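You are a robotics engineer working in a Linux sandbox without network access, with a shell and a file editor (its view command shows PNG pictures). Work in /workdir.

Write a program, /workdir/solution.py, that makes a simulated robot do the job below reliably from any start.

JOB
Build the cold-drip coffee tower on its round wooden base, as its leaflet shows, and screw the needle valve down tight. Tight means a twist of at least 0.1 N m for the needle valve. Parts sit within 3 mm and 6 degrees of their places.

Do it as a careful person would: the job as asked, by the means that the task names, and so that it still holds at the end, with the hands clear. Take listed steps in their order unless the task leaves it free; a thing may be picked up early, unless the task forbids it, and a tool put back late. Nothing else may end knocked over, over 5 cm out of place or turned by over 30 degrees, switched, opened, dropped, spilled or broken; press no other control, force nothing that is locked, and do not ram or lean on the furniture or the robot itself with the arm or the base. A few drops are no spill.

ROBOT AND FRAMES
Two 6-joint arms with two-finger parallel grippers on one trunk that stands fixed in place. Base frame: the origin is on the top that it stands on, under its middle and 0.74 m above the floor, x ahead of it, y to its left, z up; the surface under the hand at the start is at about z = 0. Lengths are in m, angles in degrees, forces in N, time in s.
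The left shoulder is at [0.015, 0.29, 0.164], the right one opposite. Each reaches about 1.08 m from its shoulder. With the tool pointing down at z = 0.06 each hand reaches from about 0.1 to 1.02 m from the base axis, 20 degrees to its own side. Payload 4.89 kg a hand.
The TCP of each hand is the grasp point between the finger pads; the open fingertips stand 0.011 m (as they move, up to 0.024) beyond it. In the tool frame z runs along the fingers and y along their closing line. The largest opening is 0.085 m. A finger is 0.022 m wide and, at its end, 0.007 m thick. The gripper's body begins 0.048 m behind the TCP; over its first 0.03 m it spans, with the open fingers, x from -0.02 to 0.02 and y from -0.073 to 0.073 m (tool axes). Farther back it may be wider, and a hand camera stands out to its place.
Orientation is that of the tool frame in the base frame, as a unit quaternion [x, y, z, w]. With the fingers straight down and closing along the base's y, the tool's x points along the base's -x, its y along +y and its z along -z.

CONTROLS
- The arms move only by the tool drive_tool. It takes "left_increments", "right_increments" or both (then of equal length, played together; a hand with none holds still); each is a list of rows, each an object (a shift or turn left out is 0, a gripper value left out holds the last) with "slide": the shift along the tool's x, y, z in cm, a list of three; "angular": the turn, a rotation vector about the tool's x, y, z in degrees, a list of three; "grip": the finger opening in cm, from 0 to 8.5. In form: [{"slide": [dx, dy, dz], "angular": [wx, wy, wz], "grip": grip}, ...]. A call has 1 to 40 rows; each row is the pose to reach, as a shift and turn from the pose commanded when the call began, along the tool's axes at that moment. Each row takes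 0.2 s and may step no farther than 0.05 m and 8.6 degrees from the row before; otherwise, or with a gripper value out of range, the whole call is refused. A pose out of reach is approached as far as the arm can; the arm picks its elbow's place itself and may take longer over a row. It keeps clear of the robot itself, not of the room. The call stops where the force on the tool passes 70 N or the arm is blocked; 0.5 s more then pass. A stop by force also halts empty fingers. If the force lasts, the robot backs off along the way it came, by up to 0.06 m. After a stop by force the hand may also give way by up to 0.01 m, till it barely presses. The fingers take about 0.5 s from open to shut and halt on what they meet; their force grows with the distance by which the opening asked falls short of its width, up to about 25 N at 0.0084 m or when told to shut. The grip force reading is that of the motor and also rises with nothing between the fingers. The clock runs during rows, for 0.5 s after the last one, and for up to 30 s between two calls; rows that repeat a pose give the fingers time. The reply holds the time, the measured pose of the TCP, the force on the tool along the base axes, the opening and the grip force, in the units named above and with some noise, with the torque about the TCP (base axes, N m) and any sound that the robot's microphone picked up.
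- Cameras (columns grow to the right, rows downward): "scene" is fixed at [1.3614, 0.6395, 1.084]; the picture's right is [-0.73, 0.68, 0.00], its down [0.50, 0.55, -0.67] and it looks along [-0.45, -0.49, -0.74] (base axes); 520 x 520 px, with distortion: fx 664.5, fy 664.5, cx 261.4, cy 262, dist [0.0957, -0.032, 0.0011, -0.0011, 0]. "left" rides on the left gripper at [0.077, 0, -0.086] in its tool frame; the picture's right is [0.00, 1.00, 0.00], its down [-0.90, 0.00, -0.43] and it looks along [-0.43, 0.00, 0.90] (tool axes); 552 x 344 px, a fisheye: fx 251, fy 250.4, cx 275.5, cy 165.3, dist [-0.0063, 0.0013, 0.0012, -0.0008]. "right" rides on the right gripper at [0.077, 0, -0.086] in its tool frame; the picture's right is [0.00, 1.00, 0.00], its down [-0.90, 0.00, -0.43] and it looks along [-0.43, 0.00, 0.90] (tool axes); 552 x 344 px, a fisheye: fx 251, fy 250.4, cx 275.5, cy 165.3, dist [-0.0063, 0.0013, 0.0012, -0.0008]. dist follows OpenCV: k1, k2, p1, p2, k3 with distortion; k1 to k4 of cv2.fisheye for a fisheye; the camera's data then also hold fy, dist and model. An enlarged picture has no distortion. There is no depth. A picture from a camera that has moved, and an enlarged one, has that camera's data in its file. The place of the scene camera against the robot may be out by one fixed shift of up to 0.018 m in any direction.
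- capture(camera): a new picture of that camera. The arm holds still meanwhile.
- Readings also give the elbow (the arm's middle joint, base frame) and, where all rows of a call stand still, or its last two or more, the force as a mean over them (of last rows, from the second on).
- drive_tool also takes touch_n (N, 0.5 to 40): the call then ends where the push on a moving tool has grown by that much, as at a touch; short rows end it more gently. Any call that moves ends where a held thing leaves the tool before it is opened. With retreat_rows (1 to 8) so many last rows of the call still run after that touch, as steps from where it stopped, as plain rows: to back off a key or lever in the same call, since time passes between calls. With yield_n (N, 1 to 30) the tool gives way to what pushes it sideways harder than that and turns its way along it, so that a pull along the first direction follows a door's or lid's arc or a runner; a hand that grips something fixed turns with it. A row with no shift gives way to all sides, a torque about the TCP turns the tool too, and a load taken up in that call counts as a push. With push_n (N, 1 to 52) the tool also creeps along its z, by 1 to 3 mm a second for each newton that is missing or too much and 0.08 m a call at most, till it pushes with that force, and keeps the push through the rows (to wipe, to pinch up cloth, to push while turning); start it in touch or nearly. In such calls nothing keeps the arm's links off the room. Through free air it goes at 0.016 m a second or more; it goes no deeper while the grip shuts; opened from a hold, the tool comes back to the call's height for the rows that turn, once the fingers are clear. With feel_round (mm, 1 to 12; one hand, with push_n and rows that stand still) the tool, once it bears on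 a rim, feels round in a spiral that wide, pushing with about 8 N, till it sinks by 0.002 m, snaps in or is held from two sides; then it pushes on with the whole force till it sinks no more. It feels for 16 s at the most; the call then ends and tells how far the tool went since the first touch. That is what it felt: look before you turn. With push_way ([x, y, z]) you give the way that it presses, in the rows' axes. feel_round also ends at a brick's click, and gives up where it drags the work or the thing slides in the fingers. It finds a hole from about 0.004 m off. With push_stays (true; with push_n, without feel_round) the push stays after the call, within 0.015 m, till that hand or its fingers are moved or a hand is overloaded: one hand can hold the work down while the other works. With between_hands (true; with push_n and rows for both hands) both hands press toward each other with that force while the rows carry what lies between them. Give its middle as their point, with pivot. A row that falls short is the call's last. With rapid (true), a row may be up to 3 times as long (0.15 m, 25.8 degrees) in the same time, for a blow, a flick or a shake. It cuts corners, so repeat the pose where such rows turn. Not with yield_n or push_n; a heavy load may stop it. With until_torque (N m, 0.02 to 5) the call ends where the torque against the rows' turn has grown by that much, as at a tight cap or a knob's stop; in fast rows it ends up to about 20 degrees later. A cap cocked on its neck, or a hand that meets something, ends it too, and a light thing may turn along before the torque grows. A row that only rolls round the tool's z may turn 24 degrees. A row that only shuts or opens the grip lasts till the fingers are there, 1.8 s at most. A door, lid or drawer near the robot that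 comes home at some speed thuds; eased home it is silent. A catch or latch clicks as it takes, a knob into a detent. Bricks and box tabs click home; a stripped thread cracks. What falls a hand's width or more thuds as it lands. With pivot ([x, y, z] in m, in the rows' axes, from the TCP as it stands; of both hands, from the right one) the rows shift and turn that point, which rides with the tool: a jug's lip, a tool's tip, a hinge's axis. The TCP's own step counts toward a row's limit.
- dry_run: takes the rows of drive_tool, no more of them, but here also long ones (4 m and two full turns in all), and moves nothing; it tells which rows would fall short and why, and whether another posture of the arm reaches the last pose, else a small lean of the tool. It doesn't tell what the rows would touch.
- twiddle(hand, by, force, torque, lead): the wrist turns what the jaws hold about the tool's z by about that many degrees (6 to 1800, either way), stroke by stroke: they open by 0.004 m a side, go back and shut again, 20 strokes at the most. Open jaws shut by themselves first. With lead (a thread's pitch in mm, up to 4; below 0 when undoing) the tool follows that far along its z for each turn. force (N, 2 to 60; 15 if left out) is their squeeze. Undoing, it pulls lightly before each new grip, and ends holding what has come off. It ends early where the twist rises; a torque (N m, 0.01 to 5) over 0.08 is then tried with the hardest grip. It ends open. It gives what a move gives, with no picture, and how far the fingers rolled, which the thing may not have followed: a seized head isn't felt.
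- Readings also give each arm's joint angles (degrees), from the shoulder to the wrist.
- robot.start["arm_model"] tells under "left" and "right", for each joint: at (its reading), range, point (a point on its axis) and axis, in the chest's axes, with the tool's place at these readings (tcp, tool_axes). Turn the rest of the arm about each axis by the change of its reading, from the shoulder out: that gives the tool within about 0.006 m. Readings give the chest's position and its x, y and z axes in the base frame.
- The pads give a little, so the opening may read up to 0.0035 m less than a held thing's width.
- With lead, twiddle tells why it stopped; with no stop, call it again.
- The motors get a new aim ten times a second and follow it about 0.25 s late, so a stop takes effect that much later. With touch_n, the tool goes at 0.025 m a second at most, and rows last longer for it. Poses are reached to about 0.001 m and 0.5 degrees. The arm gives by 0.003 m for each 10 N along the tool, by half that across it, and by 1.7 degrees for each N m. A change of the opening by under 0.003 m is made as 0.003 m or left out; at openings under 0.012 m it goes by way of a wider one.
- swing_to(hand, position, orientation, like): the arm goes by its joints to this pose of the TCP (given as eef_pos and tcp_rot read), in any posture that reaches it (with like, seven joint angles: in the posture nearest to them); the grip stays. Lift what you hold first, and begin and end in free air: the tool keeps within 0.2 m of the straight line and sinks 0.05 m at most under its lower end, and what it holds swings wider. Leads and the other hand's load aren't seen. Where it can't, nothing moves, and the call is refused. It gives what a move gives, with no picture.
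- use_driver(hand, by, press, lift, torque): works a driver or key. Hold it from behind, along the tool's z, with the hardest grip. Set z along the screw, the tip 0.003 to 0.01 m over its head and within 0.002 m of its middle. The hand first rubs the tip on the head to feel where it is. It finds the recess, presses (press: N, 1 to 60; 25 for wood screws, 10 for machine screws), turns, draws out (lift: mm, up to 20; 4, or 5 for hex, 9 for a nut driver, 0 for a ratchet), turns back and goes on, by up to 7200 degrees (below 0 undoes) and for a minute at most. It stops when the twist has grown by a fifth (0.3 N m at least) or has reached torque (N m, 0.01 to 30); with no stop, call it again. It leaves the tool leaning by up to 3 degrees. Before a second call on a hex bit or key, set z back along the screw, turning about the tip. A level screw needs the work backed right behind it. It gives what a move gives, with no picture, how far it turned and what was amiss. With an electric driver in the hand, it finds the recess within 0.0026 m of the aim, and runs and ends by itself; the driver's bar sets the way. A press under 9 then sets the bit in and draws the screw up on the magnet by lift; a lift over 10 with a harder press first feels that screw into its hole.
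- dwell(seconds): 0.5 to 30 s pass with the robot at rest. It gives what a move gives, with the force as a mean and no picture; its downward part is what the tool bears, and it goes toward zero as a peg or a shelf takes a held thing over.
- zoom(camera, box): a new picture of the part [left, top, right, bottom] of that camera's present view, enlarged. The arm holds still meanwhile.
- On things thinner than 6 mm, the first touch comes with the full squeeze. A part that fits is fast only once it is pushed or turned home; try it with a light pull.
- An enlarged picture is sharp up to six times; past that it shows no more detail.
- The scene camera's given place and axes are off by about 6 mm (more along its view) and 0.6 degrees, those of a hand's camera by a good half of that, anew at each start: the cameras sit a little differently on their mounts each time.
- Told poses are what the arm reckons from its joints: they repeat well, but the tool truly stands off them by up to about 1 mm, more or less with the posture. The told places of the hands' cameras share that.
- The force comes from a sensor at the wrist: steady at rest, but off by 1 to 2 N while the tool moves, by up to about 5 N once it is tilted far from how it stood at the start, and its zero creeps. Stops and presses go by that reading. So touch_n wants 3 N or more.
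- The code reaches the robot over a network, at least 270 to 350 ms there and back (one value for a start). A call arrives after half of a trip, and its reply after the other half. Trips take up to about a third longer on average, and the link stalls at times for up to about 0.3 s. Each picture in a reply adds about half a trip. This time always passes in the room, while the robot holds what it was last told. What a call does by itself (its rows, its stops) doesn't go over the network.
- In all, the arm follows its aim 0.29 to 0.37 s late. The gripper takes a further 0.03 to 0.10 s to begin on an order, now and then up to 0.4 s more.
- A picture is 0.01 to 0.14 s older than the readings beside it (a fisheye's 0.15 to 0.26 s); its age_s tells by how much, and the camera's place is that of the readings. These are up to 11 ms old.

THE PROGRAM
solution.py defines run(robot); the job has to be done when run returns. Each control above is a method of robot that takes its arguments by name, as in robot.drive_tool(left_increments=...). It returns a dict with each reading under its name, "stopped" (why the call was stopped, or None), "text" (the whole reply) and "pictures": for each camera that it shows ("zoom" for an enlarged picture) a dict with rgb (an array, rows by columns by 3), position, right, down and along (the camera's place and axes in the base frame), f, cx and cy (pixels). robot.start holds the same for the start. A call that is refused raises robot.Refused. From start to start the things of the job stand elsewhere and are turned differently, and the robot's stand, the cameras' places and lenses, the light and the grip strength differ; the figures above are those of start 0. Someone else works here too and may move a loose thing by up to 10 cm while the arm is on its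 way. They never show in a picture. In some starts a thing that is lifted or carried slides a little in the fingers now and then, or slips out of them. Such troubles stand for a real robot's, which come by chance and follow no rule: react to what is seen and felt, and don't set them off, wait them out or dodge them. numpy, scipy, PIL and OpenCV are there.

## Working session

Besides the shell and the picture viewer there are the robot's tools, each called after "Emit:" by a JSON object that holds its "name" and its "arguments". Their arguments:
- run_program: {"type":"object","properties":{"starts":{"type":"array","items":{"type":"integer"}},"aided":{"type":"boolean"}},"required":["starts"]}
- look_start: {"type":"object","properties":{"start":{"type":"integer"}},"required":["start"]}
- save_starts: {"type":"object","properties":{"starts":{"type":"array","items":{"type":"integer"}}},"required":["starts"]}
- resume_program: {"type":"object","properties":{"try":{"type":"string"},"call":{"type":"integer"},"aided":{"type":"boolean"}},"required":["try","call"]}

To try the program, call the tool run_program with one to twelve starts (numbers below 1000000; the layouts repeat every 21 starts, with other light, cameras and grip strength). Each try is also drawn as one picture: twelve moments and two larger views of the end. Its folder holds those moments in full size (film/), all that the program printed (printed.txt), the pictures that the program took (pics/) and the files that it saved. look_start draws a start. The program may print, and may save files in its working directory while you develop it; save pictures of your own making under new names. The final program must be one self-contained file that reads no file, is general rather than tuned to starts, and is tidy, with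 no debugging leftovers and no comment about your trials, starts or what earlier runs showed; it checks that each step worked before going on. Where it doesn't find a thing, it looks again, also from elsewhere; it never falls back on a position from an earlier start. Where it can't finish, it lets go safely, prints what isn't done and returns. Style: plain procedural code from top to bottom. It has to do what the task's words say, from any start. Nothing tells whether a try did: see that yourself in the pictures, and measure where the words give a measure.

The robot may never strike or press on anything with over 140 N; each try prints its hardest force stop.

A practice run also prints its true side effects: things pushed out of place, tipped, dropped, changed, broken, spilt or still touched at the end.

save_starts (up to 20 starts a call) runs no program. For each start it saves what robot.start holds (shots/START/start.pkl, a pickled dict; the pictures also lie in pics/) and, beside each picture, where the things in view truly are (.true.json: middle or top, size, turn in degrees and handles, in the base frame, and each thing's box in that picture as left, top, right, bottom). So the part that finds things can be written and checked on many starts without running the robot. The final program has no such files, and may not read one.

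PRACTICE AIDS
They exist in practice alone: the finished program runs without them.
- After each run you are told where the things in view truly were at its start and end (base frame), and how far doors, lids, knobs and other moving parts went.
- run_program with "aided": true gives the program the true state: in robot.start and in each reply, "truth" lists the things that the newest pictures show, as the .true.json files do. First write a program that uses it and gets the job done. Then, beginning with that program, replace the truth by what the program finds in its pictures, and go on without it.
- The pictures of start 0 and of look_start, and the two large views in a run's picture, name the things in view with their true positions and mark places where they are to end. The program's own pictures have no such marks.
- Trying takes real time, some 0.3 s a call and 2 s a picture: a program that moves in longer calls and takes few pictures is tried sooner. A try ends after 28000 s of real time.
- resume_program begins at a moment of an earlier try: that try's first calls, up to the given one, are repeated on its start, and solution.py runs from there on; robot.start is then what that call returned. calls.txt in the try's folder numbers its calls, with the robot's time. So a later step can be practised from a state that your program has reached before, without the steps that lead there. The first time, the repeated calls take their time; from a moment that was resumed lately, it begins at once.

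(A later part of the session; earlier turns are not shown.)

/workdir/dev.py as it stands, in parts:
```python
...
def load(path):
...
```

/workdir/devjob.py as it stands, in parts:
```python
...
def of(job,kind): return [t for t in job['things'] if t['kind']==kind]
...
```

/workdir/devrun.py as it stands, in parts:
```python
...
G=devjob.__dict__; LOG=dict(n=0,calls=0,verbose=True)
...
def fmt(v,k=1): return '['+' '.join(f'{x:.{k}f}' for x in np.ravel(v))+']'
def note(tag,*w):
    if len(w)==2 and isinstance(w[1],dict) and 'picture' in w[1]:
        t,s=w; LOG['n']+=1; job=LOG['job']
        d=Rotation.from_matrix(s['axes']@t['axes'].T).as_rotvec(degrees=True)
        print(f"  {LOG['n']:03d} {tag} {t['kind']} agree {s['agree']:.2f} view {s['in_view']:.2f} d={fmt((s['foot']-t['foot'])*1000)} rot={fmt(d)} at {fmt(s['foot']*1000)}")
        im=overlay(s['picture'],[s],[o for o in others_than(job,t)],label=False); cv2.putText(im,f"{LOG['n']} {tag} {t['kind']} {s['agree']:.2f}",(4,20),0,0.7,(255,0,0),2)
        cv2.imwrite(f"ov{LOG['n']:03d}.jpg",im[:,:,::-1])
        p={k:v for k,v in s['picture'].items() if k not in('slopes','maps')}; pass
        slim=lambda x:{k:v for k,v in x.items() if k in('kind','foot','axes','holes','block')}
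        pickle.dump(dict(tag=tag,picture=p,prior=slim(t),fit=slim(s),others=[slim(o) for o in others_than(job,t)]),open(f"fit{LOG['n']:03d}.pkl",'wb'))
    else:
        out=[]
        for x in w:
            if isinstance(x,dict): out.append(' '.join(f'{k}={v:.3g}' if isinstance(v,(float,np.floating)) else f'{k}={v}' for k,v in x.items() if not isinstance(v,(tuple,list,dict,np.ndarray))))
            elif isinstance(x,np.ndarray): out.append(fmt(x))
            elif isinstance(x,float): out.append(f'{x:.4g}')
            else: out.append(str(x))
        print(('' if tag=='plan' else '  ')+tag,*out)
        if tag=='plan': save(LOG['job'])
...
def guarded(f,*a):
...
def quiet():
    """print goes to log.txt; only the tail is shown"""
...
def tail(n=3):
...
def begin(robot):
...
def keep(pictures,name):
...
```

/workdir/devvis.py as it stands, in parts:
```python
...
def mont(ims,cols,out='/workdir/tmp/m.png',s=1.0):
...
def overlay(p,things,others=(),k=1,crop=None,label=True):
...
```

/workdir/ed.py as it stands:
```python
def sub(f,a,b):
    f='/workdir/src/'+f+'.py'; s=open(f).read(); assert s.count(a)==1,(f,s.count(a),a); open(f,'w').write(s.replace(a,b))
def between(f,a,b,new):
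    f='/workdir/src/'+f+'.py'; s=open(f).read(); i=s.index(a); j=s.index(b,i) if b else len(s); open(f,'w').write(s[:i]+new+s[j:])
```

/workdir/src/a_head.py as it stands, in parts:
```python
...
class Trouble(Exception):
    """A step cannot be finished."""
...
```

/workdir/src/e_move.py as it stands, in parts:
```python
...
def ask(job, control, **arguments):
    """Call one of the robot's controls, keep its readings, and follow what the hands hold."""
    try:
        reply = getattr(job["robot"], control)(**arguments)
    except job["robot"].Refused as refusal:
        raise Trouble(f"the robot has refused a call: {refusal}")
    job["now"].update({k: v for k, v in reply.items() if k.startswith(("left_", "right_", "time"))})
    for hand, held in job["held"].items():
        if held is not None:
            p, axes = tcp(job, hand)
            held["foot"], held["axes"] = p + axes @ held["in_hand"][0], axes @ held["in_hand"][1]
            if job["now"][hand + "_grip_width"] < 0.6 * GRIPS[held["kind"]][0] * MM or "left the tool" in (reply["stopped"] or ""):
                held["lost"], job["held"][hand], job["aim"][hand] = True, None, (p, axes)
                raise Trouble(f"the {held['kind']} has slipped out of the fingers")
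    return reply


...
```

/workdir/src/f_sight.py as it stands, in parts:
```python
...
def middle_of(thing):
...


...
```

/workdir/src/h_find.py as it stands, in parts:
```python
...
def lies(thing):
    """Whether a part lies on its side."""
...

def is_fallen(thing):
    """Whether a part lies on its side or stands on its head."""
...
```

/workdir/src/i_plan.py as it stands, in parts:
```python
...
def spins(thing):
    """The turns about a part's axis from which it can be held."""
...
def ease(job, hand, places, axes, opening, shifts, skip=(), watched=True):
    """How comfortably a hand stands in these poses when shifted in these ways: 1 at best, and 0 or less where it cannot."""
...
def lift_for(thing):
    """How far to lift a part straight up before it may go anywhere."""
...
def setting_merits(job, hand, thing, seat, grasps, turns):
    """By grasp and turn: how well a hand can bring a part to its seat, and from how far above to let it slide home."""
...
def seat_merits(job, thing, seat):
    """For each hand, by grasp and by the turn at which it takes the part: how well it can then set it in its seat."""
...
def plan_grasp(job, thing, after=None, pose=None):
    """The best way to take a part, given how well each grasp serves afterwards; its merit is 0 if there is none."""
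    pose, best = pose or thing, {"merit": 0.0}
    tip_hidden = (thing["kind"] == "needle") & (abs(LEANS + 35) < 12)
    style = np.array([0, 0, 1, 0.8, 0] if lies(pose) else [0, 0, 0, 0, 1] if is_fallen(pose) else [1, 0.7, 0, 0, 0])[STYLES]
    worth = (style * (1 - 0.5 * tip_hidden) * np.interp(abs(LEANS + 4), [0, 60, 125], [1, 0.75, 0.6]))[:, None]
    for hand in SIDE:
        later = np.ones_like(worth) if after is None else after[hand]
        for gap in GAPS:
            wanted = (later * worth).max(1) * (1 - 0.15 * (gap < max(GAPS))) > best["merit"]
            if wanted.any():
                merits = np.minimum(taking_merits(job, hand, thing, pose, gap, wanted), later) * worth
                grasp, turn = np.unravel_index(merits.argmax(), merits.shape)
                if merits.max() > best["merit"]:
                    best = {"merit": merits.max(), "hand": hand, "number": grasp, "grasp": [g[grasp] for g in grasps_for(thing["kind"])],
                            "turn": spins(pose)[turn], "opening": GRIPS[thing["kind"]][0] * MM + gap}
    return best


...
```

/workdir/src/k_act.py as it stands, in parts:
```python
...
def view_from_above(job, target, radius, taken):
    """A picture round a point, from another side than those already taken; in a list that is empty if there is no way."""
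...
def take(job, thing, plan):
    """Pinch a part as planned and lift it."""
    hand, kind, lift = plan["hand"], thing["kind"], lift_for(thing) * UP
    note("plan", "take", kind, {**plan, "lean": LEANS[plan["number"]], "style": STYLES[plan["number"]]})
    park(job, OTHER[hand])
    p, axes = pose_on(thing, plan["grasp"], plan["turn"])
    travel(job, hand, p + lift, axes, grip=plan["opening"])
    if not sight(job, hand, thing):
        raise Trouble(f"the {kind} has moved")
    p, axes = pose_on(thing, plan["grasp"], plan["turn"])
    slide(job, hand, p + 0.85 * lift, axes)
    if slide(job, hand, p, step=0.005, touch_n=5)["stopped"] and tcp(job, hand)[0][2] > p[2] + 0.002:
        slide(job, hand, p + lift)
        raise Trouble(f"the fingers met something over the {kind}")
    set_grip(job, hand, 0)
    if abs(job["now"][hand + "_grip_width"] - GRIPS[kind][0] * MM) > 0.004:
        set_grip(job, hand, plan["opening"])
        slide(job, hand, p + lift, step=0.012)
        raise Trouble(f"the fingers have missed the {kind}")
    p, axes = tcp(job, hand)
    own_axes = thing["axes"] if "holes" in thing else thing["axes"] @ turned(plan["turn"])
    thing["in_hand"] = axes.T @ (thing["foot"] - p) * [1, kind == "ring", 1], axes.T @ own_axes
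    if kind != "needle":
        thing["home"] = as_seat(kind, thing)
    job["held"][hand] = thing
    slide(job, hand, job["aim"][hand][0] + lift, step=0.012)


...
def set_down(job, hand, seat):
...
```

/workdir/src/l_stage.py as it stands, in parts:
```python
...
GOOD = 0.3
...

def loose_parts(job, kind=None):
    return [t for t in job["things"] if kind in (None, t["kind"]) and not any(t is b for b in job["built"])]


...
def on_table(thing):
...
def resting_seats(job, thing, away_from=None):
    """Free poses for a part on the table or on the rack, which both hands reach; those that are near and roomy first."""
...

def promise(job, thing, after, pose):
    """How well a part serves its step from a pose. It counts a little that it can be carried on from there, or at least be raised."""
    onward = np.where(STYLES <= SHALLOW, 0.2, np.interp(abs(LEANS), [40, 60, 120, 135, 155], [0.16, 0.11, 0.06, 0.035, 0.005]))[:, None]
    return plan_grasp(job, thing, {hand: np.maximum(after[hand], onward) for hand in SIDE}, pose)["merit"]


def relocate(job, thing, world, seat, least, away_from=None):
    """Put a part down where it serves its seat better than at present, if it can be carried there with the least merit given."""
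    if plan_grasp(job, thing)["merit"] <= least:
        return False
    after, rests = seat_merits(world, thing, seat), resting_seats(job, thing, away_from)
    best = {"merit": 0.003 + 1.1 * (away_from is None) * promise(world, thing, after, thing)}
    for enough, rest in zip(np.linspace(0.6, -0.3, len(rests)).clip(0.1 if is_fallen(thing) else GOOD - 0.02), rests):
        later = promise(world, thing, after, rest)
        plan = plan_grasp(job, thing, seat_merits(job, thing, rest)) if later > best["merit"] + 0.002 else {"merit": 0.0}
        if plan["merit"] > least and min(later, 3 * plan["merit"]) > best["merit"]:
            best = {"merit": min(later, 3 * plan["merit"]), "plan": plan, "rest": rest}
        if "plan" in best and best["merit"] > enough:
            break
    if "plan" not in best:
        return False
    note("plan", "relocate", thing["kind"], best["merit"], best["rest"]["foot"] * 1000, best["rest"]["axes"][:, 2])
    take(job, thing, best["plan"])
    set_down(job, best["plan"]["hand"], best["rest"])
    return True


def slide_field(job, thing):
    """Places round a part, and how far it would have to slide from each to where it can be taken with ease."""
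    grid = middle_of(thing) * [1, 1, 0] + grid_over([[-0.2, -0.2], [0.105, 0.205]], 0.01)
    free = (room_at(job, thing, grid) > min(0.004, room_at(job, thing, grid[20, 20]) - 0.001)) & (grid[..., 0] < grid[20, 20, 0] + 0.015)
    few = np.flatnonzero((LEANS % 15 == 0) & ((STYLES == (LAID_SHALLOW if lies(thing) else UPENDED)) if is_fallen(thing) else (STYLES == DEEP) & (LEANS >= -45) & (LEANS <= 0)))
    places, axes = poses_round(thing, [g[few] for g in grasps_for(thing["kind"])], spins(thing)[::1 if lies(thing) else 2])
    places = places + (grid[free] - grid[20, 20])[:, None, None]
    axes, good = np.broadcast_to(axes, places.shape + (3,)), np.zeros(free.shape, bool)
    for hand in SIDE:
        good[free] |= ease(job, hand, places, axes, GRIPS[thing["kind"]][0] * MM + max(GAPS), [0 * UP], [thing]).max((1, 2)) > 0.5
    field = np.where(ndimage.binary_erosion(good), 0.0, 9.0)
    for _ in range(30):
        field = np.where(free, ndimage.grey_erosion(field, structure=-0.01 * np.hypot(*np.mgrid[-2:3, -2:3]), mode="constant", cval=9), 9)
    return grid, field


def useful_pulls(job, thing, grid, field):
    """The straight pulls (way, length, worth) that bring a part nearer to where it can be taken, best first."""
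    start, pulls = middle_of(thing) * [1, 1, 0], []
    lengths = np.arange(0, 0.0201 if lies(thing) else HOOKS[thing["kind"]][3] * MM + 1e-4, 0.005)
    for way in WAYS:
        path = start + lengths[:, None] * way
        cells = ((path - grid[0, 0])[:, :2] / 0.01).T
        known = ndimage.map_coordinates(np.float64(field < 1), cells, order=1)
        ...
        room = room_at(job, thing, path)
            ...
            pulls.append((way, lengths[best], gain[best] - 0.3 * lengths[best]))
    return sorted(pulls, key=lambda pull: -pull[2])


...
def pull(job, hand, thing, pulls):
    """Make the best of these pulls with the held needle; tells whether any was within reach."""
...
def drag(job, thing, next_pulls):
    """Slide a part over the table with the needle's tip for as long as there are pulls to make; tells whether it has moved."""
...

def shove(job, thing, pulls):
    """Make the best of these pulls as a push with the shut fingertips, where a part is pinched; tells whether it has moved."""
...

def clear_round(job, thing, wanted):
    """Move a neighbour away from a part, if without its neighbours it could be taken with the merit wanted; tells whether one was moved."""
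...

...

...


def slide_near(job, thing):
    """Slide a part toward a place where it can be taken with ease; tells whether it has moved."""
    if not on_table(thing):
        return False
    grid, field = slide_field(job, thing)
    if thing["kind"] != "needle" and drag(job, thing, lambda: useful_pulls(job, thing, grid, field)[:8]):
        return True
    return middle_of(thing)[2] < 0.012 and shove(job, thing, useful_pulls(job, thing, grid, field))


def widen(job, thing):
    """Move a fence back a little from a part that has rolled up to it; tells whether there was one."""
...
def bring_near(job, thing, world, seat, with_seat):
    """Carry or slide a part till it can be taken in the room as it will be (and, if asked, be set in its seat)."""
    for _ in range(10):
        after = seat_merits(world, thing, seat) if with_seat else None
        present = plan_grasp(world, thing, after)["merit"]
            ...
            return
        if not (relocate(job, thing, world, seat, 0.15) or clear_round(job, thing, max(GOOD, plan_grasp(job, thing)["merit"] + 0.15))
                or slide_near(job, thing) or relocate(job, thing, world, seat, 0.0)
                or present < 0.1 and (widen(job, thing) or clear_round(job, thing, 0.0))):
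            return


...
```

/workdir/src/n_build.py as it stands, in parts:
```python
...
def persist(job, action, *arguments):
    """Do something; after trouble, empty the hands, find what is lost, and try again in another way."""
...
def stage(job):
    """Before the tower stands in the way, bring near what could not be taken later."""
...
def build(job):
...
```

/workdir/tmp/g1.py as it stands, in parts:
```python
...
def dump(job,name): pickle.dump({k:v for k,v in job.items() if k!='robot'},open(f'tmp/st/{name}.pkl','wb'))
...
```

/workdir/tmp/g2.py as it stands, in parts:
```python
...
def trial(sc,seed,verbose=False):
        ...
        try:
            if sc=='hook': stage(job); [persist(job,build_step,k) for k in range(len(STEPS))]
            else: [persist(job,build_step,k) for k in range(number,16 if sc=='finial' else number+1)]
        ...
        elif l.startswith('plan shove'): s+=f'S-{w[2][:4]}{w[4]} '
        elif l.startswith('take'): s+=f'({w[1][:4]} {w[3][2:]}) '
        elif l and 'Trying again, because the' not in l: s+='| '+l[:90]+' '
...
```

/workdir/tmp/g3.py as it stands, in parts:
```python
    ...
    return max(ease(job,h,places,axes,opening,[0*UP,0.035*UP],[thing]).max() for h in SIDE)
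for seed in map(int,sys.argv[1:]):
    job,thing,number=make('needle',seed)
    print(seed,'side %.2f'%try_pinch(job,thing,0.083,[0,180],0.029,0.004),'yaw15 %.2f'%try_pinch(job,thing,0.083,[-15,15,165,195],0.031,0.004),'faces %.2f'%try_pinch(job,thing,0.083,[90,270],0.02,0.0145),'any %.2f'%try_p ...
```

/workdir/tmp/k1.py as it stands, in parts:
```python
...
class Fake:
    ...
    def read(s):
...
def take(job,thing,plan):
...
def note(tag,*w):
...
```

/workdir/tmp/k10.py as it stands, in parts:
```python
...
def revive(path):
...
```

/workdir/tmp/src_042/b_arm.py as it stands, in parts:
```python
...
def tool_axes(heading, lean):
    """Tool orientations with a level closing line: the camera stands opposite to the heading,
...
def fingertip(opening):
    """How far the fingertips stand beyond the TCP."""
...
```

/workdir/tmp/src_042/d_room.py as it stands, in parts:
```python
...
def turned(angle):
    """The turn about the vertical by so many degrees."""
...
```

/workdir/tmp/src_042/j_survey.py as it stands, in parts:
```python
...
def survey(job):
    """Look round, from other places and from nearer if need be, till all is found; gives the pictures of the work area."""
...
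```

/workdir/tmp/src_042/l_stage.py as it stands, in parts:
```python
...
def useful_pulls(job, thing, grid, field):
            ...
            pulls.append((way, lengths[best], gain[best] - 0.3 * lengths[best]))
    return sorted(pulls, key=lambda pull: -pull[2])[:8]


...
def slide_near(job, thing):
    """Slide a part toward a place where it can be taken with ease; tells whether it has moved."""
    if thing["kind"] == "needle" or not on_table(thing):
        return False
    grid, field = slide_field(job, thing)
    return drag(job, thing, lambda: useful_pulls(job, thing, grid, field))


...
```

```bash
cd /workdir && sed -i "s/if sc=='hook': stage(job); \[persist(job,build_step,k) for k in range(len(STEPS))\]/if sc=='hook':\n                persist(job,rack_needle)\n                if lies(thing): raise Trouble('not racked')/" tmp/g2.py; (timeout 560 ./py tmp/g2.py hook 0 20 > tmp/g2a.txt 2>&1 &) ; timeout 560 ./py tmp/g2.py hook 20 40 > tmp/g2b.txt 2>&1; cat tmp/g2a.txt tmp/g2b.txt | sed 's/ base \[[^]]*\]//' | cut -c1-170
```

```text
ok   hook 0 L0 at [ 811. -171.] axis [ 1.  -0.   0.1] 3s R-need0.53 (need 0.18) 
ok   hook 1 L1 at [909.   2.] axis [-1.   0.1  0.1] 16s S-need0.12 R-fini0.9 R-lid0.36 R-filt0.77 S-need0.28 R-need0.51 (need 0.22) 
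ok   hook 2 L2 at [ 820. -205.] axis [-1.   0.2  0.1] 4s R-need0.46 (need 0.15) 
ok   hook 3 L3 at [ 801. -185.] axis [-0.2  1.   0.1] 1s 
BAD  hook 4 L4 at [908.  29.] axis [ 0.3 -1.   0.1] 10s S-need0.1 R-vess0.95 R-funn1.0 R-cham0.98 | FAIL not racked 
ok   hook 5 L5 at [ 874. -117.] axis [-0.9  0.4  0.1] 3s S-need0.24 R-need0.53 
ok   hook 6 L6 at [ 818. -135.] axis [1.  0.1 0.1] 4s R-vess0.98 R-need0.51 
BAD  hook 7 L7 at [910.  26.] axis [ 0.1 -1.   0.1] 10s S-need0.03 S-need0.0 R-cham0.98 R-funn0.91 | FAIL not racked 
ok   hook 8 L8 at [875. 294.] axis [-0.8  0.6  0.1] 2s R-cara1.0 
BAD  hook 9 L9 at [838. -19.] axis [-0.6 -0.8  0.1] 9s S-need0.32 S-need0.28 S-need0.28 S-need0.23 S-need0.28 R-filt0.67 | FAIL not racked 
ok   hook 10 L10 at [761. 207.] axis [-0.8 -0.6  0.1] 3s R-need0.55 
ok   hook 11 L11 at [ 878. -179.] axis [0.6 0.8 0.1] 5s S-need0.12 R-need0.49 
ok   hook 12 L12 at [926.  68.] axis [-0.2  1.   0.1] 0s 
ok   hook 13 L13 at [896. 135.] axis [-1.   0.2  0.1] 1s 
ok   hook 14 L14 at [831. -58.] axis [-0.9  0.5  0.1] 1s S-need0.24 
ok   hook 15 L15 at [921.  12.] axis [-0.9 -0.4  0.1] 0s 
ok   hook 16 L16 at [821. 227.] axis [0.6 0.8 0.1] 2s R-cham1.0 
ok   hook 17 L17 at [717. -84.] axis [-0.8  0.5  0.1] 2s R-need0.56 
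ok   hook 18 L18 at [954.  50.] axis [-0.4  0.9  0.1] 3s R-filt0.77 S-need0.17 S-need0.13 
ok   hook 19 L19 at [981.  88.] axis [-0.9  0.3  0.1] 2s R-need0.53 (need 0.22) 
ok   hook 20 L0 at [ 850. -177.] axis [-0.8  0.6  0.1] 3s R-need0.53 (need 0.20) 
BAD  hook 21 L1 at [914. 141.] axis [-0.9 -0.4  0.1] 4s R-fini0.9 | FAIL not racked 
ok   hook 22 L2 at [ 833. -177.] axis [0.2 1.  0.1] 3s R-need0.53 
ok   hook 23 L3 at [ 867. -298.] axis [-0.6 -0.8  0.1] 2s R-need0.56 
ok   hook 24 L4 at [ 842. -188.] axis [-0.8  0.5  0.1] 3s R-need0.53 
ok   hook 25 L5 at [ 797. -129.] axis [ 0.1 -1.   0.1] 1s 
BAD  hook 26 L6 at [ 818. -219.] axis [-1.   0.1  0.1] 6s R-fini0.92 R-vess0.93 R-fini0.94 R-fini0.9 | FAIL not racked 
ok   hook 27 L7 at [839. -89.] axis [-1.  -0.2  0.1] 4s S-need0.25 R-need0.53 
BAD  hook 28 L8 at [955. 162.] axis [ 0.2 -1.   0.1] 5s S-need0.18 S-need0.06 R-vess0.83 R-funn1.0 | FAIL not racked 
ok   hook 29 L9 at [856. 158.] axis [ 0.2 -1.   0.1] 1s 
ok   hook 30 L10 at [810. -14.] axis [ 0.2 -1.   0.1] 28s S-need0.04 R-need0.55 (need 0.24) 
ok   hook 31 L11 at [747. -98.] axis [-1.   0.3  0.1] 4s R-need0.49 
BAD  hook 32 L12 at [ 823. -142.] axis [-0.9  0.4  0.1] 4s R-siev0.98 R-filt0.67 | FAIL not racked 
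ok   hook 33 L13 at [945.  45.] axis [-0.8 -0.5  0.1] 4s R-vess0.95 S-need0.28 S-need0.24 
BAD  hook 34 L14 at [912. -65.] axis [ 0.7 -0.7  0.1] 2s R-vess0.91 | FAIL not racked 
ok   hook 35 L15 at [903. 140.] axis [-1.   0.3  0.1] 0s 
ok   hook 36 L16 at [842. 223.] axis [-1.  -0.2  0.1] 0s 
ok   hook 37 L17 at [888. -91.] axis [-0.9 -0.5  0.1] 4s R-vess0.93 R-need0.53 
ok   hook 38 L18 at [880.  45.] axis [-0.9 -0.3  0.1] 3s R-need0.48 
ok   hook 39 L19 at [888.  20.] axis [-0.9 -0.5  0.1] 4s R-vess0.95 R-need0.53 
```

```bash
cd /workdir && ./py tmp/g5.py hook 4 7 9 21 26 28 32 34 1 30; sed -i "s/make('needle',seed)/make(sys.argv[1],seed)/; s/sys.argv\[1:\]/sys.argv[2:]/" tmp/g3.py; ./py tmp/g3.py hook 4 7 9 21 26 28 32 34 1 30
```

```text
4 side -0.40 yaw15 -0.40 faces -0.40 any -0.05 shaft [-0.4, -0.4, -0.4] shaft yaw [-0.4, -0.4, -0.4]
7 side -0.40 yaw15 -0.40 faces -0.40 any -0.21 shaft [-0.4, -0.4, -0.4] shaft yaw [-0.4, -0.4, -0.4]
9 side -0.33 yaw15 -0.35 faces 0.41 any 0.86 shaft [-0.13, -0.4, -0.4] shaft yaw [0.06, -0.4, 0.16]
21 side -0.40 yaw15 -0.40 faces 0.83 any 1.00 shaft [0.34, -0.4, -0.4] shaft yaw [0.45, -0.4, -0.4]
26 side -0.40 yaw15 -0.40 faces -0.06 any -0.34 shaft [-0.4, -0.4, -0.4] shaft yaw [0.45, -0.4, -0.4]
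28 side -0.40 yaw15 -0.40 faces -0.12 any 0.21 shaft [-0.23, -0.4, -0.4] shaft yaw [-0.09, -0.31, -0.4]
32 side -0.40 yaw15 0.21 faces -0.40 any 0.19 shaft [1.0, 1.0, 1.0] shaft yaw [1.0, 1.0, 1.0]
34 side -0.40 yaw15 -0.40 faces -0.16 any -0.35 shaft [-0.04, -0.4, -0.4] shaft yaw [-0.01, -0.4, -0.4]
1 side -0.40 yaw15 -0.04 faces 0.17 any 0.96 shaft [-0.4, -0.24, -0.13] shaft yaw [-0.4, 0.1, -0.4]
30 side 0.73 yaw15 0.71 faces 0.85 any 0.86 shaft [0.66, -0.4, 0.16] shaft yaw [-0.07, -0.35, -0.07]
```

View /workdir/tmp/m.png

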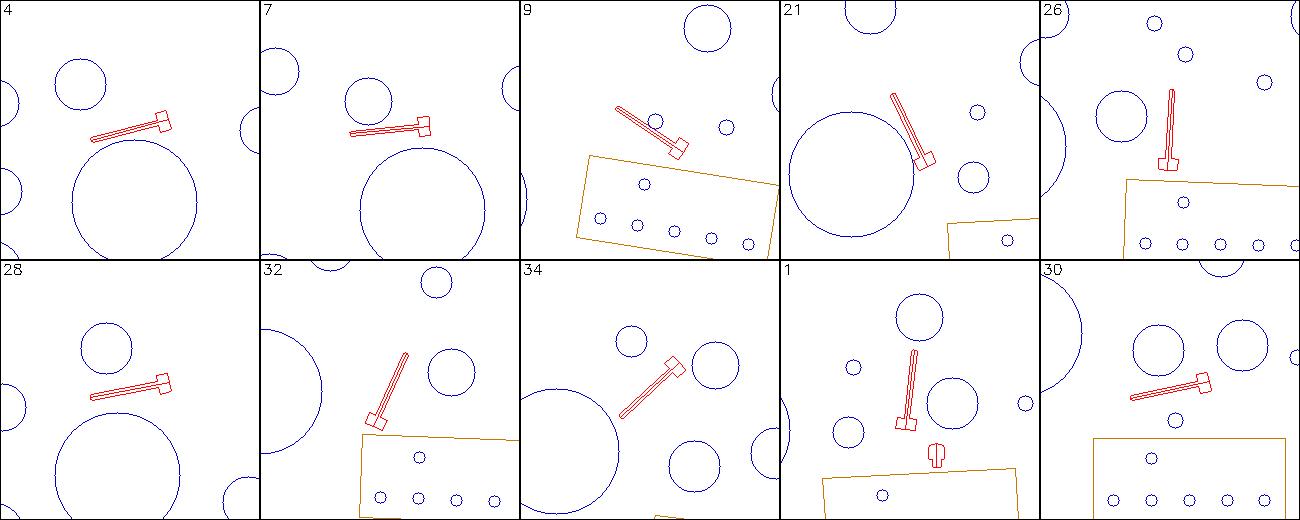

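```bash
cd /workdir && cat > tmp/p5.py <<'E'
import sys; sys.path.insert(0,'/workdir')
from ed import *
sub('l_stage','''def slide_field(job, thing):''','''def rough_pinches(job, needle):
    """Plans to take the lying needle by any bit of it that the fingers get at, best first."""
    turn, plans = spins(needle)[0], []
    own_axes, along = needle["axes"] @ turned(turn), needle["axes"][:, 2]
    for place, dip, opening, yaws, worth in ROUGH_PINCHES:
        headings, leans = (a.ravel() for a in np.meshgrid(np.r_[yaws, np.add(yaws, 180)], np.arange(-50, 51, 10.0)))
        axes, slant = tool_axes(headings + np.degrees(np.arctan2(along[1], along[0])), leans), np.radians(leans)
        corner = np.c_[0.011 * np.clip(leans / 30, -1, 1), 0 * leans, fingertip(0.015) + 0 * leans]
        places = needle["foot"] + place * along - np.einsum("nij,nj->ni", axes, corner)
        places[:, 2] = needle["foot"][2] + place * along[2] - dip + 0.011 * abs(np.sin(slant)) + fingertip(0.015) * np.cos(slant)
        for hand in SIDE:
            merits = worth * ease(job, hand, places, axes, opening, np.outer([0, 0.5, 1], lift_for(needle) * UP), [needle])
            plans += [{"merit": merits[k], "hand": hand, "turn": turn, "opening": opening,
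                       "grasp": [(places[k] - needle["foot"]) @ own_axes, own_axes.T @ axes[k]]} for k in np.argsort(-merits)[:3]]
    return sorted(plans, key=lambda plan: -plan["merit"])


def tow(job, needle, least):
    """Lay the needle down where it can be taken properly, if it cannot where it lies; tells whether a rough pinch has done it."""
    plans = [plan for plan in rough_pinches(job, needle) if plan["merit"] > least]
    if not plans or plan_grasp(job, needle)["merit"] > 0.15:
        return False
    after = seat_merits(job, needle, needle["home"])
    for rest in resting_seats(job, needle):
        fitting = [plan for plan in plans[:8] if setting_merits(job, plan["hand"], needle, rest, plan["grasp"], spins(rest))[0].max() > 0.2]
        if fitting and plan_grasp(job, needle, after, rest)["merit"] > GOOD:
            note("plan", "tow", "needle", fitting[0]["merit"], rest["foot"] * 1000, rest["axes"][:, 2], fitting[0]["grasp"][0] * 1000, fitting[0]["grasp"][1][2])
            take(job, needle, fitting[0])
            set_down(job, fitting[0]["hand"], rest)
            return True
    return False


def slide_field(job, thing):''')
sub('l_stage','''

def loose_parts(job, kind=None):''','''
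# Rough pinches on the lying needle: how far from its tip, how far under its axis the fingertips reach, the opening,
# how the closing line is turned from square (degrees), and how much the pinch is worth.
ROUGH_PINCHES = [(0.083, 0.007, 0.032, (-20, -10, 10, 20), 1.0), (0.083, -0.004, 0.022, (80, 90, 100), 0.9), (0.083, -0.004, 0.031, (45, 60, 120, 135), 0.4),
                 (0.06, 0.005, 0.021, (-20, 0, 20), 0.9), (0.038, 0.004, 0.021, (-20, 0, 20), 0.7), (0.018, 0.003, 0.021, (-20, 0, 20), 0.5)]


def loose_parts(job, kind=None):''')
sub('l_stage','''    for _ in range(10):
        after = seat_merits(world, thing, seat) if with_seat else None''','''    def carry(least):
        return relocate(job, thing, world, seat, least) or thing["kind"] == "needle" and lies(thing) and tow(job, thing, least)

    for _ in range(10):
        after = seat_merits(world, thing, seat) if with_seat else None''')
sub('l_stage','''        if not (relocate(job, thing, world, seat, 0.15) or clear_round(job, thing, max(GOOD, plan_grasp(job, thing)["merit"] + 0.15))
                or slide_near(job, thing) or relocate(job, thing, world, seat, 0.0)
                or present < 0.1 and (widen(job, thing) or clear_round(job, thing, 0.0))):''','''        if not (carry(0.15) or clear_round(job, thing, max(GOOD, plan_grasp(job, thing)["merit"] + 0.15)) or slide_near(job, thing)
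                or carry(0.0) or present < 0.1 and (widen(job, thing) or clear_round(job, thing, 0.0))):''')
sub('k_act','''{**plan, "lean": LEANS[plan["number"]], "style": STYLES[plan["number"]]})''','''{**plan, "lean": LEANS[plan.get("number", 0)], "style": STYLES[plan["number"]] if "number" in plan else 9})''')
sub('k_act','''    if abs(job["now"][hand + "_grip_width"] - GRIPS[kind][0] * MM) > 0.004:
''','''    thing["pinch"] = job["now"][hand + "_grip_width"]
    if not (abs(thing["pinch"] - plan["width"]) < 0.004 if "width" in plan else thing["pinch"] > 0.002):
''')
sub('k_act','''    thing["in_hand"] = axes.T @ (thing["foot"] - p) * [1, kind == "ring", 1], axes.T @ own_axes
''','''    thing["in_hand"] = axes.T @ (thing["foot"] - p), axes.T @ own_axes
    if kind != "ring":
        thing["in_hand"][0][1] = -plan["grasp"][0] @ plan["grasp"][1][:, 1]
''')
sub('e_move','''0.6 * GRIPS[held["kind"]][0] * MM''','''0.5 * held["pinch"]''')
sub('i_plan','''"turn": spins(pose)[turn], "opening": GRIPS[thing["kind"]][0] * MM + gap}''','''"turn": spins(pose)[turn], "width": width, "opening": width + gap}''')
sub('i_plan','''    pose, best = pose or thing, {"merit": 0.0}''','''    pose, best, width = pose or thing, {"merit": 0.0}, GRIPS[thing["kind"]][0] * MM''')
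E
python3 tmp/p5.py; sed -i "s/        elif l.startswith('take'): s+=/        elif l.startswith('plan tow'): s+=f'T{w[3]} '\n&/" tmp/g2.py
cat > tmp/par.sh <<'E'
#!/bin/bash
# par.sh scenario seeds...
sc=$1; shift
printf '%s\n' "$@" | xargs -P2 -I{} bash -c "timeout 280 ./py tmp/g2.py $sc {} \$(({}+1)) 2>&1 || echo TIMEOUT $sc {}" | sed 's/ base \[[^]]*\]//' | cut -c1-${W:-170}
E
bash tmp/par.sh hook 4 7 9 21 26 28 32 34 1 30;  bash tmp/par.sh needle 0 1 5 6 7 8 9 10 11 15 16 18 19 21 22 23 24 26 28 29 2 4
```

```text
BAD  hook 7 L7 at [910.  26.] axis [ 0.1 -1.   0.1] 9s S-need0.03 S-need0.0 R-cham0.98 R-funn0.91 | FAIL not racked 
BAD  hook 4 L4 at [908.  29.] axis [ 0.3 -1.   0.1] 10s S-need0.1 R-vess0.95 R-funn1.0 R-cham0.98 | FAIL not racked 
ok   hook 21 L1 at [914. 141.] axis [-0.9 -0.4  0.1] 2s T0.9 
ok   hook 26 L6 at [ 818. -219.] axis [-1.   0.1  0.1] 2s T0.04 (need 0.04) 
BAD  hook 28 L8 at [955. 162.] axis [ 0.2 -1.   0.1] 5s S-need0.18 S-need0.06 R-vess0.83 R-funn1.0 | FAIL not racked 
ok   hook 32 L12 at [ 823. -142.] axis [-0.9  0.4  0.1] 2s T0.9 
ok   hook 9 L9 at [838. -19.] axis [-0.6 -0.8  0.1] 14s S-need0.32 T0.32 
ok   hook 1 L1 at [909.   2.] axis [-1.   0.1  0.1] 2s T0.4 
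BAD  hook 34 L14 at [912. -65.] axis [ 0.7 -0.7  0.1] 3s R-vess0.91 | FAIL not racked 
ok   hook 30 L10 at [810. -14.] axis [ 0.2 -1.   0.1] 31s S-need0.04 R-need0.55 (need 0.24) 
Still running in the background as job /tmp/bash_jobs.1000/3fe96a0a271d (pid 30017).
```

```bash
tail -22 /tmp/bash_jobs.1000/3fe96a0a271d/stdout
```

```text
ok   needle 0 L0 at [ 719. -110.] axis [1.  0.  0.1] 2s T0.25 
BAD  needle 1 L1 at [840. 132.] axis [ 0.9 -0.3  0.1] 23s | FAIL the needle is out of reach 
ok   needle 6 L6 at [ 818. -208.] axis [-0.7  0.7  0.1] 4s T1.0 
ok   needle 7 L7 at [744. -79.] axis [ 0.4 -0.9  0.1] 3s T0.37 
ok   needle 8 L8 at [784.  86.] axis [-0.   1.   0.1] 5s S-need0.01 T0.03 (need 0.03) 
BAD  needle 5 L5 at [744. -61.] axis [-0.2  1.   0.1] 198s | FAIL the needle is out of reach 
ok   needle 10 L10 at [765. 138.] axis [ 0.8 -0.6  0.1] 3s T0.69 
ok   needle 11 L11 at [ 749. -112.] axis [-1.   0.2  0.1] 2s T0.48 
BAD  needle 15 L15 at [691. 203.] axis [0.5 0.9 0.1] 16s | FAIL the needle is out of reach 
BAD  needle 16 L16 at [808.  77.] axis [ 0.3 -0.9  0.1] 30s | FAIL the needle is out of reach 
BAD  needle 18 L18 at [780.  54.] axis [0.9 0.5 0.1] 32s | FAIL the needle is out of reach 
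TIMEOUT needle 9
BAD  needle 21 L1 at [903.  91.] axis [0.8 0.5 0.1] 12s | FAIL the needle is out of reach 
ok   needle 22 L2 at [ 718. -104.] axis [-1.  -0.1  0.1] 3s T0.27 
ok   needle 23 L3 at [702. -40.] axis [0.2 1.  0.1] 3s T0.17 (need 0.17) 
ok   needle 24 L4 at [745. -25.] axis [-0.4  0.9  0.1] 5s T0.06 (need 0.06) 
ok   needle 26 L6 at [ 673. -105.] axis [-0.2 -1.   0.1] 3s T0.55 
ok   needle 28 L8 at [848. 261.] axis [1.  0.1 0.1] 2s T0.9 
BAD  needle 29 L9 at [837.  57.] axis [ 0.4 -0.9  0.1] 23s S-need0.03 S-need0.01 S-need0.0 | FAIL the needle is out of reach 
ok   needle 2 L2 at [ 763. -131.] axis [-0.8  0.6  0.1] 3s T0.47 
ok   needle 4 L4 at [700.  -6.] axis [-0.6 -0.8  0.1] 3s T0.52 
BAD  needle 19 L19 at [768.  49.] axis [-1.  -0.2  0.1] 241s | FAIL the needle is out of reach 
```

```bash
cd /workdir && cat > tmp/p6.py <<'E'
import sys; sys.path.insert(0,'/workdir')
from ed import *
s=open('/workdir/src/l_stage.py').read()
i=s.index('def rough_pinches'); j=s.index('def tow('); k=s.index('def slide_field')
rough=s[i:j]; s=s[:i]+s[k:]
s=s.replace('def promise(',rough+'def promise(')
open('/workdir/src/l_stage.py','w').write(s)
between('l_stage','def relocate','def slide_field','''def relocate(job, thing, world, seat, least, away_from=None):
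    """Put a part down where it serves its seat better than at present, if it can be carried there with the least merit given."""
    proper = plan_grasp(job, thing)["merit"]
    rough = rough_pinches(job, thing)[:6] if thing["kind"] == "needle" and lies(thing) and proper < GOOD else []
    if max([proper] + [plan["merit"] for plan in rough]) <= least:
        return False

    def carry_to(rest):
        plans = [{**plan, "merit": min(plan["merit"], setting_merits(job, plan["hand"], thing, rest, plan["grasp"], spins(rest))[0].max())}
                 for plan in rough]
        return max(plans + ([plan_grasp(job, thing, seat_merits(job, thing, rest))] if proper > least else []), key=lambda plan: plan["merit"])

    after, rests = seat_merits(world, thing, seat), resting_seats(job, thing, away_from)
    best = {"merit": 0.003 + 1.1 * (away_from is None) * promise(world, thing, after, thing)}
    for enough, rest in zip(np.linspace(0.6, -0.3, len(rests)).clip(0.1 if is_fallen(thing) else GOOD - 0.02), rests):
        later = promise(world, thing, after, rest)
        plan = carry_to(rest) if later > best["merit"] + 0.002 else {"merit": 0.0}
        if plan["merit"] > least and min(later, 3 * plan["merit"]) > best["merit"]:
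            best = {"merit": min(later, 3 * plan["merit"]), "plan": plan, "rest": rest}
        if "plan" in best and best["merit"] > min(enough, 2.5 * max([proper] + [plan["merit"] for plan in rough])):
            break
    if "plan" not in best:
        return False
    note("plan", "relocate", thing["kind"], best["merit"], best["rest"]["foot"] * 1000, best["rest"]["axes"][:, 2])
    take(job, thing, best["plan"])
    set_down(job, best["plan"]["hand"], best["rest"])
    return True


''')
sub('l_stage','''    def carry(least):
        return relocate(job, thing, world, seat, least) or thing["kind"] == "needle" and lies(thing) and tow(job, thing, least)

''','')
sub('l_stage','''        if not (carry(0.15) or clear_round(job, thing, max(GOOD, plan_grasp(job, thing)["merit"] + 0.15)) or slide_near(job, thing)
                or carry(0.0) or present < 0.1 and (widen(job, thing) or clear_round(job, thing, 0.0))):''','''        if not (relocate(job, thing, world, seat, 0.15) or clear_round(job, thing, max(GOOD, plan_grasp(job, thing)["merit"] + 0.15))
                or slide_near(job, thing) or relocate(job, thing, world, seat, 0.0)
                or present < 0.1 and (widen(job, thing) or clear_round(job, thing, 0.0))):''')
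E
python3 tmp/p6.py; timeout 570 bash tmp/par.sh needle 5 9 19 0 6 7 8 10 11 22 23 24 26 28 2 4
```

```text
ok   needle 5 L5 at [744. -61.] axis [-0.2  1.   0.1] 26s R-need0.16 (need 0.23) R-need0.53 
ok   needle 9 L9 at [887. 198.] axis [ 0.2 -1.   0.1] 79s R-need0.11 R-need0.13 (need 0.07) 
ok   needle 0 L0 at [ 719. -110.] axis [1.  0.  0.1] 7s R-need0.63 
ok   needle 19 L19 at [768.  49.] axis [-1.  -0.2  0.1] 64s R-need0.11 (need 0.04) R-need0.13 
ok   needle 6 L6 at [ 818. -208.] axis [-0.7  0.7  0.1] 6s R-need0.62 
ok   needle 7 L7 at [744. -79.] axis [ 0.4 -0.9  0.1] 6s R-need0.53 
ok   needle 10 L10 at [765. 138.] axis [ 0.8 -0.6  0.1] 5s R-need0.53 
ok   needle 8 L8 at [784.  86.] axis [-0.   1.   0.1] 11s S-need0.01 R-need0.1 (need 0.03) R-need0.44 
ok   needle 11 L11 at [ 749. -112.] axis [-1.   0.2  0.1] 2s R-need0.59 
ok   needle 22 L2 at [ 718. -104.] axis [-1.  -0.1  0.1] 7s R-need0.5 
ok   needle 23 L3 at [702. -40.] axis [0.2 1.  0.1] 6s R-need0.51 (need 0.17) 
ok   needle 26 L6 at [ 673. -105.] axis [-0.2 -1.   0.1] 8s R-need0.54 
ok   needle 24 L4 at [745. -25.] axis [-0.4  0.9  0.1] 9s R-need0.17 (need 0.06) 
ok   needle 28 L8 at [848. 261.] axis [1.  0.1 0.1] 8s R-need0.44 
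ok   needle 2 L2 at [ 763. -131.] axis [-0.8  0.6  0.1] 8s R-need0.47 (need 0.25) 
ok   needle 4 L4 at [700.  -6.] axis [-0.6 -0.8  0.1] 5s R-need0.59 
```

```bash
cd /workdir && cat >> tmp/g2.py <<'E'
E
sed -i "s/^if __name__=='__main__':/import os\nif os.environ.get('NOSHOVE'): G['shove']=lambda *a:False\n&/" tmp/g2.py
(NOSHOVE=1 ./py tmp/g2.py hook 0 40 > tmp/g2a.txt 2>&1; ./py tmp/g2.py sieve,funnel,ring,carafe 0 20 >> tmp/g2a.txt 2>&1 ) > /dev/null 2>&1 &
(./py tmp/g2.py lid 9 10 > tmp/g2b.txt 2>&1; for s in 1 9 15 19 24; do ./py tmp/g2.py vessel $s $((s+1)) >> tmp/g2b.txt 2>&1; done;  ./py tmp/g2.py filter,chamber 0 20 >> tmp/g2b.txt 2>&1 ) > /dev/null 2>&1 &
cat > tmp/p7.py <<'E'
s=open('/workdir/devrun.py').read()
s=s.replace('''def note(tag,*w):
''','''def note(tag,*w):
    slim=lambda x:{k:v for k,v in x.items() if k in('kind','foot','axes','holes','block','agree','in_view')}
    if tag in('examine','suspects'):
        pictures,opts,t,known=w; LOG['n']+=1
        opts=[o[1] for o in opts] if tag=='suspects' else opts; opts=sorted(opts,key=lambda o:-o['agree'])
        print(f"  {LOG['n']:03d} {tag} {t['kind']} @{LOG['calls']} "+' '.join(f"{o['agree']:.2f}/{o['in_view']:.1f}{fmt(middle_of(o)*1000,0)}z{o['axes'][2,2]:.1f}" for o in opts[:3]))
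        if pictures:
            mont([overlay(p,opts[:1] if tag=='examine' else opts[:3],known) for p in pictures[-2:]],2,f"ov{LOG['n']:03d}.jpg")
            pickle.dump(dict(tag=tag,pictures=[{k:v for k,v in p.items() if k not in('slopes','maps','table')} for p in pictures],thing=slim(t),options=[slim(o) for o in opts],others=[slim(o) for o in known]),open(f"fit{LOG['n']:03d}.pkl",'wb'))
        return
''',1)
s+='''
def inject(job,chances,most,seed):
    """dev only: open the grip in mid-carry now and then"""
    R=np.random.default_rng(seed); _play=G['play']; _take=G['take']; st=dict(left=most,due=None)
    def take(job,thing,plan):
        _take(job,thing,plan); st['due']=R.uniform()**1.3 if st['left'] and R.uniform()<chances.get(thing['kind'],0) else None
    def play(job,hand,poses,grip=None,**o):
        t=job['held'][hand]
        if st['due'] is not None and t is not None and len(poses)>6 and not o and sys._getframe(1).f_code.co_name=='travel':
            k=max(int(st['due']*(len(poses)-2)),1); st['due']=None; st['left']-=1
            if k>2: _play(job,hand,poses[:k-2])
            job['held'][hand]=None; _play(job,hand,poses[max(k-2,0):k+1],grip=job['now'][hand+'_grip_width']+0.012)
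            p,axes=tcp(job,hand); t['foot'],t['axes']=p+axes@t['in_hand'][0],axes@t['in_hand'][1]; t['lost']=True; job['aim'][hand]=(p,axes)
            print('INJECTED',t['kind'],fmt(t['foot']*1000,0),'@',LOG['calls'])
            raise Trouble(f"the {t['kind']} has slipped out of the fingers")
        return _play(job,hand,poses,grip,**o)
    G['take']=take; G['play']=play
'''
open('/workdir/devrun.py','w').write(s)
E
python3 tmp/p7.py; cat devjob.py; sleep 500; cat tmp/g2a.txt tmp/g2b.txt | awk '{print $1,$2}' | sort | uniq -c;  cat tmp/g2a.txt tmp/g2b.txt | grep 'BAD\|S-' | cut -c1-200
```

```text
import sys; sys.path.insert(0,'/workdir')
from dev import np,cv2,json,pickle,time,project,ray,onz,tri,load
import glob
for _f in sorted(glob.glob('/workdir/src/[a-y]_*.py')): exec(compile(open(_f).read(),_f,'exec'))
NAMES={'tower base':'base','tower post':'post','brass finial':'finial','tower ring':'ring','small carafe':'carafe','drip funnel':'funnel','amber coffee chamber':'chamber','stemmed filter':'filter'}
def leaflets(dx,dy,cold=(0.477,0.15,0)):
    return [dict(ridge=(0.597+dx,-0.31+dy),facing=180,width=0.42),dict(ridge=(0.597+dx,0.635+dy),facing=180,width=0.42),dict(ridge=(cold[0]+dx,cold[1]+dy),facing=cold[2],width=0.42),dict(ridge=(0.49+dx,-0.75+dy),facing=0,width=0.36)]
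def truth_things(truth):
    return [dict(kind=NAMES[t['name']],foot=np.array([*t['centre'][:2],t['foot_top_z'][0]]),axes=turned(t['yaw']+90),yaw=t['yaw']) for t in truth]
def add(job,kind,x,y,z=0):
    job['things'].append(dict(kind=kind,foot=np.array([x,y,z]),axes=np.eye(3))); return job['things'][-1]
def of(job,kind): return [t for t in job['things'] if t['kind']==kind]
def rep(job,h,r,tag=''):
    p,R=tcp(job,h); a=job['aim'][h]
    ex=[l for l in r['text'].split('\n') if not l.startswith(('left_','right_','chest','time','left joints','right joints'))]
    print(f"{tag} t={r.get('time')} {h[0]} p={p} e={((p-a[0])*1000).round(1)} {Rotation.from_matrix(R@a[1].T).as_rotvec(degrees=True).round(1)} F={r.get(h+'_contact_force')} M={r.get(h+'_moment')} w={r.get(h+'_grip_width')} gf={r.get(h+'_gripper_force')} {ex}")
def zoom_at(job,name,P,rad):
    if name=='scene': c=job['robot'].start['pictures']['scene'] if 'sc' not in job else job['sc']; W=H=520
    else:
        p,R=tcp(job,name); W,H=552,344
        c=dict(position=p+R@CAMERA_IN_TOOL,right=R@[0,1,0],down=R@[-0.902,0,-0.4317],along=R@[-0.4317,0,0.902],f=251.,cx=275.5,cy=165.3,model='fisheye',dist=[0,0,0,0])
    uv=project(c,P)[0]; h=c['f']*rad/np.linalg.norm(np.array(P)-c['position'])
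    r=ask(job,'zoom',camera=name,box=[float(max(0,uv[0]-h)),float(max(0,uv[1]-h)),float(min(W,uv[0]+h)),float(min(H,uv[1]+h))])
    job['truth']=r.get('truth'); return r['pictures']['zoom']
def best_pose(job,hands,P,opening,skip,leans=np.arange(-50,51,5),heads=np.arange(0,360,10),extra=None,back=0.0,prefer=0.0003):
    best=(-9,)
    H,L=[a.ravel() for a in np.meshgrid(heads,leans)]; R=tool_axes(H,L)
    for h in hands:
        q=joints_for(h,P-back*R[:,:,2],R); ok=~np.isnan(q).any(1)
        if not ok.any(): continue
        a,n,t=clearances(job,h,q[ok],gripper_balls(opening),skip)
        sc=np.minimum(np.minimum(a,0.02),np.minimum(n*2,0.02))-prefer*abs(L[ok])/10-(t<0.001)
        i=sc.argmax()
        if sc[i]>best[0]: best=(sc[i],h,H[ok][i],L[ok][i],a[i],n[i],t[i],q[ok][i].round())
    return best
def start0(robot):
    job=new_job(robot); job['things']=truth_things(robot.start['truth']); job['leaflets']=leaflets(0,0,(0.47,0.15,0))
    add(job,'lid',0.8164,-0.337); add(job,'needle',0.730,-0.151,0.005); add(job,'sieve',0.9345,-0.214); add(job,'vessel',0.733,-0.441)
    job['blocks']=[dict(foot=np.array([0.71,-0.235,0]),axes=np.eye(3),block=(0.095,0.215,0.025))]
    return job
def park0(job,h): return travel(job,h,np.array([0.45,0.62*SIDE[h],0.42]),tool_axes(0,0))
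def grab(job,t,z,opening,hands=SIDE,close=0.0,P=None,up=0.06,**kw):
    P=t['foot']+[0,0,z] if P is None else P
    b=best_pose(job,hands,P,opening,[t],**kw); print(t['kind'],b); h=b[1]; R=tool_axes(b[2],b[3])
    P=P-kw.get('back',0)*R[:,2]
    if np.linalg.norm(tcp(job,OTHER[h])[0]-[0.45,-0.62*SIDE[h],0.42])>0.01: park(job,OTHER[h])
    rep(job,h,travel(job,h,P+[0,0,up],R,grip=opening),'above')
    zoom_at(job,h,t['foot']+[0,0,z],0.05)
    rep(job,h,slide(job,h,P,step=0.015),'down'); rep(job,h,set_grip(job,h,close),'shut')
    p,R=tcp(job,h); t['in_hand']=(R.T@(t['foot']-p),R.T@t['axes']); job['held'][h]=t
    rep(job,h,slide(job,h,P+[0,0,up],step=0.015),'lift')
    return h,P,R
      2 BAD filter
      2 BAD hook
      1 BAD lid
      3 BAD vessel
     20 ok carafe
     14 ok filter
     20 ok funnel
     38 ok hook
     20 ok ring
     20 ok sieve
      2 ok vessel
BAD  hook 9 L9 at [838. -19.] axis [-0.6 -0.8  0.1] base [761. 189.] 93s R-need0.13 | FAIL not racked 
BAD  hook 34 L14 at [912. -65.] axis [ 0.7 -0.7  0.1] base [843.  39.] 2s R-vess0.91 | FAIL not racked 
BAD  lid 9 L9 at [810. 101.] axis [0. 0. 1.] base [761. 189.] 23s | FAIL the lid is out of reach 
BAD  vessel 15 L15 at [854.  87.] axis [1.  0.3 0. ] base [794. 225.] 6s | FAIL the vessel is out of reach 
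BAD  vessel 19 L19 at [889.  17.] axis [0.9 0.4 0. ] base [866. 125.] 6s | FAIL the vessel is out of reach 
BAD  vessel 24 L4 at [941.  46.] axis [-1. -0.  0.] base [827.  24.] 16s | FAIL the vessel is out of reach 
BAD  filter 1 L1 at [873. 108.] axis [-0.8  0.5 -0.2] base [864. 206.] 15s | FAIL the filter is out of reach 
ok   filter 5 L5 at [907. -34.] axis [ 0.1  1.  -0.2] base [827. -12.] 24s p-filt0.7 p-filt0.1 p-filt-0.0 p-filt0.6 p-filt-0.0 R-siev0.98 (need 0.19) p-filt0.4 p-filt0.1 p-filt-0.0 S-filt0.05 p-filt0.
BAD  filter 14 L14 at [945.  10.] axis [-1.  -0.  -0.2] base [843.  39.] 28s (need 0.19) p-filt0.2 p-filt-0.0 | FAIL the filter is out of reach 
```

```bash
cd /workdir && pkill -f g2.py; cp src/l_stage.py tmp/l_stage_shove.py; cat > tmp/p8.py <<'E'
import sys; sys.path.insert(0,'/workdir')
from ed import *
between('l_stage','def shove','def clear_round','')
sub('l_stage','''    if not on_table(thing):
        return False
    grid, field = slide_field(job, thing)
    if thing["kind"] != "needle" and drag(job, thing, lambda: useful_pulls(job, thing, grid, field)[:8]):
        return True
    return middle_of(thing)[2] < 0.012 and shove(job, thing, useful_pulls(job, thing, grid, field))
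''','''    if thing["kind"] == "needle" or not on_table(thing):
        return False
    grid, field = slide_field(job, thing)
    return drag(job, thing, lambda: useful_pulls(job, thing, grid, field))
''')
sub('l_stage','''key=lambda pull: -pull[2])
''','''key=lambda pull: -pull[2])[:8]
''')
E
python3 tmp/p8.py; cat > stub_inj.py <<'E'
import sys; sys.path.insert(0,'/workdir')
from devrun import *
def go(robot):
    job=begin(robot); seed=int(abs(robot.start['left_eef_pos'][0]*1e4+robot.start['pictures']['scene']['position'][0]*1e5)); R=np.random.default_rng(seed)
    kinds=list(R.choice(['vessel','chamber','filter','lid','sieve','funnel','carafe','ring'],3,replace=False,p=[.22,.14,.2,.14,.12,.08,.05,.05]))
    chances={**{k:0.6 for k in kinds},'finial':0.3,'needle':0.45}; print(chances); inject(job,chances,5,seed)
    low=survey(job); keep(low,'low.pkl'); note('plan','surveyed')
    persist(job,learn_mounts,low); del low; note('plan','learnt'); stage(job); note('plan','staged'); build(job); print('DONE',LOG['calls'],job['now']['time'],time.process_time())
def run(robot):
    LOG['cap']=900; quiet(); guarded(go,robot); tail(1)
E
cp stub_inj.py solution.py; ./py tmp/k1.py 4 | tail -3; cat > tmp/t1.py <<'E'
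from k10 import *
import glob
job=revive('runs/044_start22/job0448.pkl')
f=sorted(glob.glob('runs/044_start22/fit*.pkl'))[-1]; D=pickle.load(open(f,'rb')); print(D['tag'],D['prior']['kind'])
t=of(job,'finial')[0]
for k in range(2):
    G['look']=lambda job,hand,target,radius:{'eye':tcp(job,hand)[0]+tcp(job,hand)[1]@CAMERA_IN_TOOL}
    P=[]; t0=time.time()
    for i in range(3): P+=view_from_above(job,middle_of(t),0.1,P)
    print([(p['eye']-middle_of(t)).round(2) for p in P],time.time()-t0); t=of(job,'vessel')[0]
E
./py tmp/t1.py
```

```text
   staged 5 s
   screw 5.7
   built 19 calls 855 t 1539 cpu 34
look lid
[array([0.01, 0.  , 0.27]), array([-0.06, -0.02,  0.45]), array([-0.04, -0.16,  0.31])] 0.25584983825683594
[array([-0.04,  0.07,  0.26]), array([-0.12, -0.12,  0.31]), array([-0.12,  0.07,  0.43])] 0.17008113861083984
```

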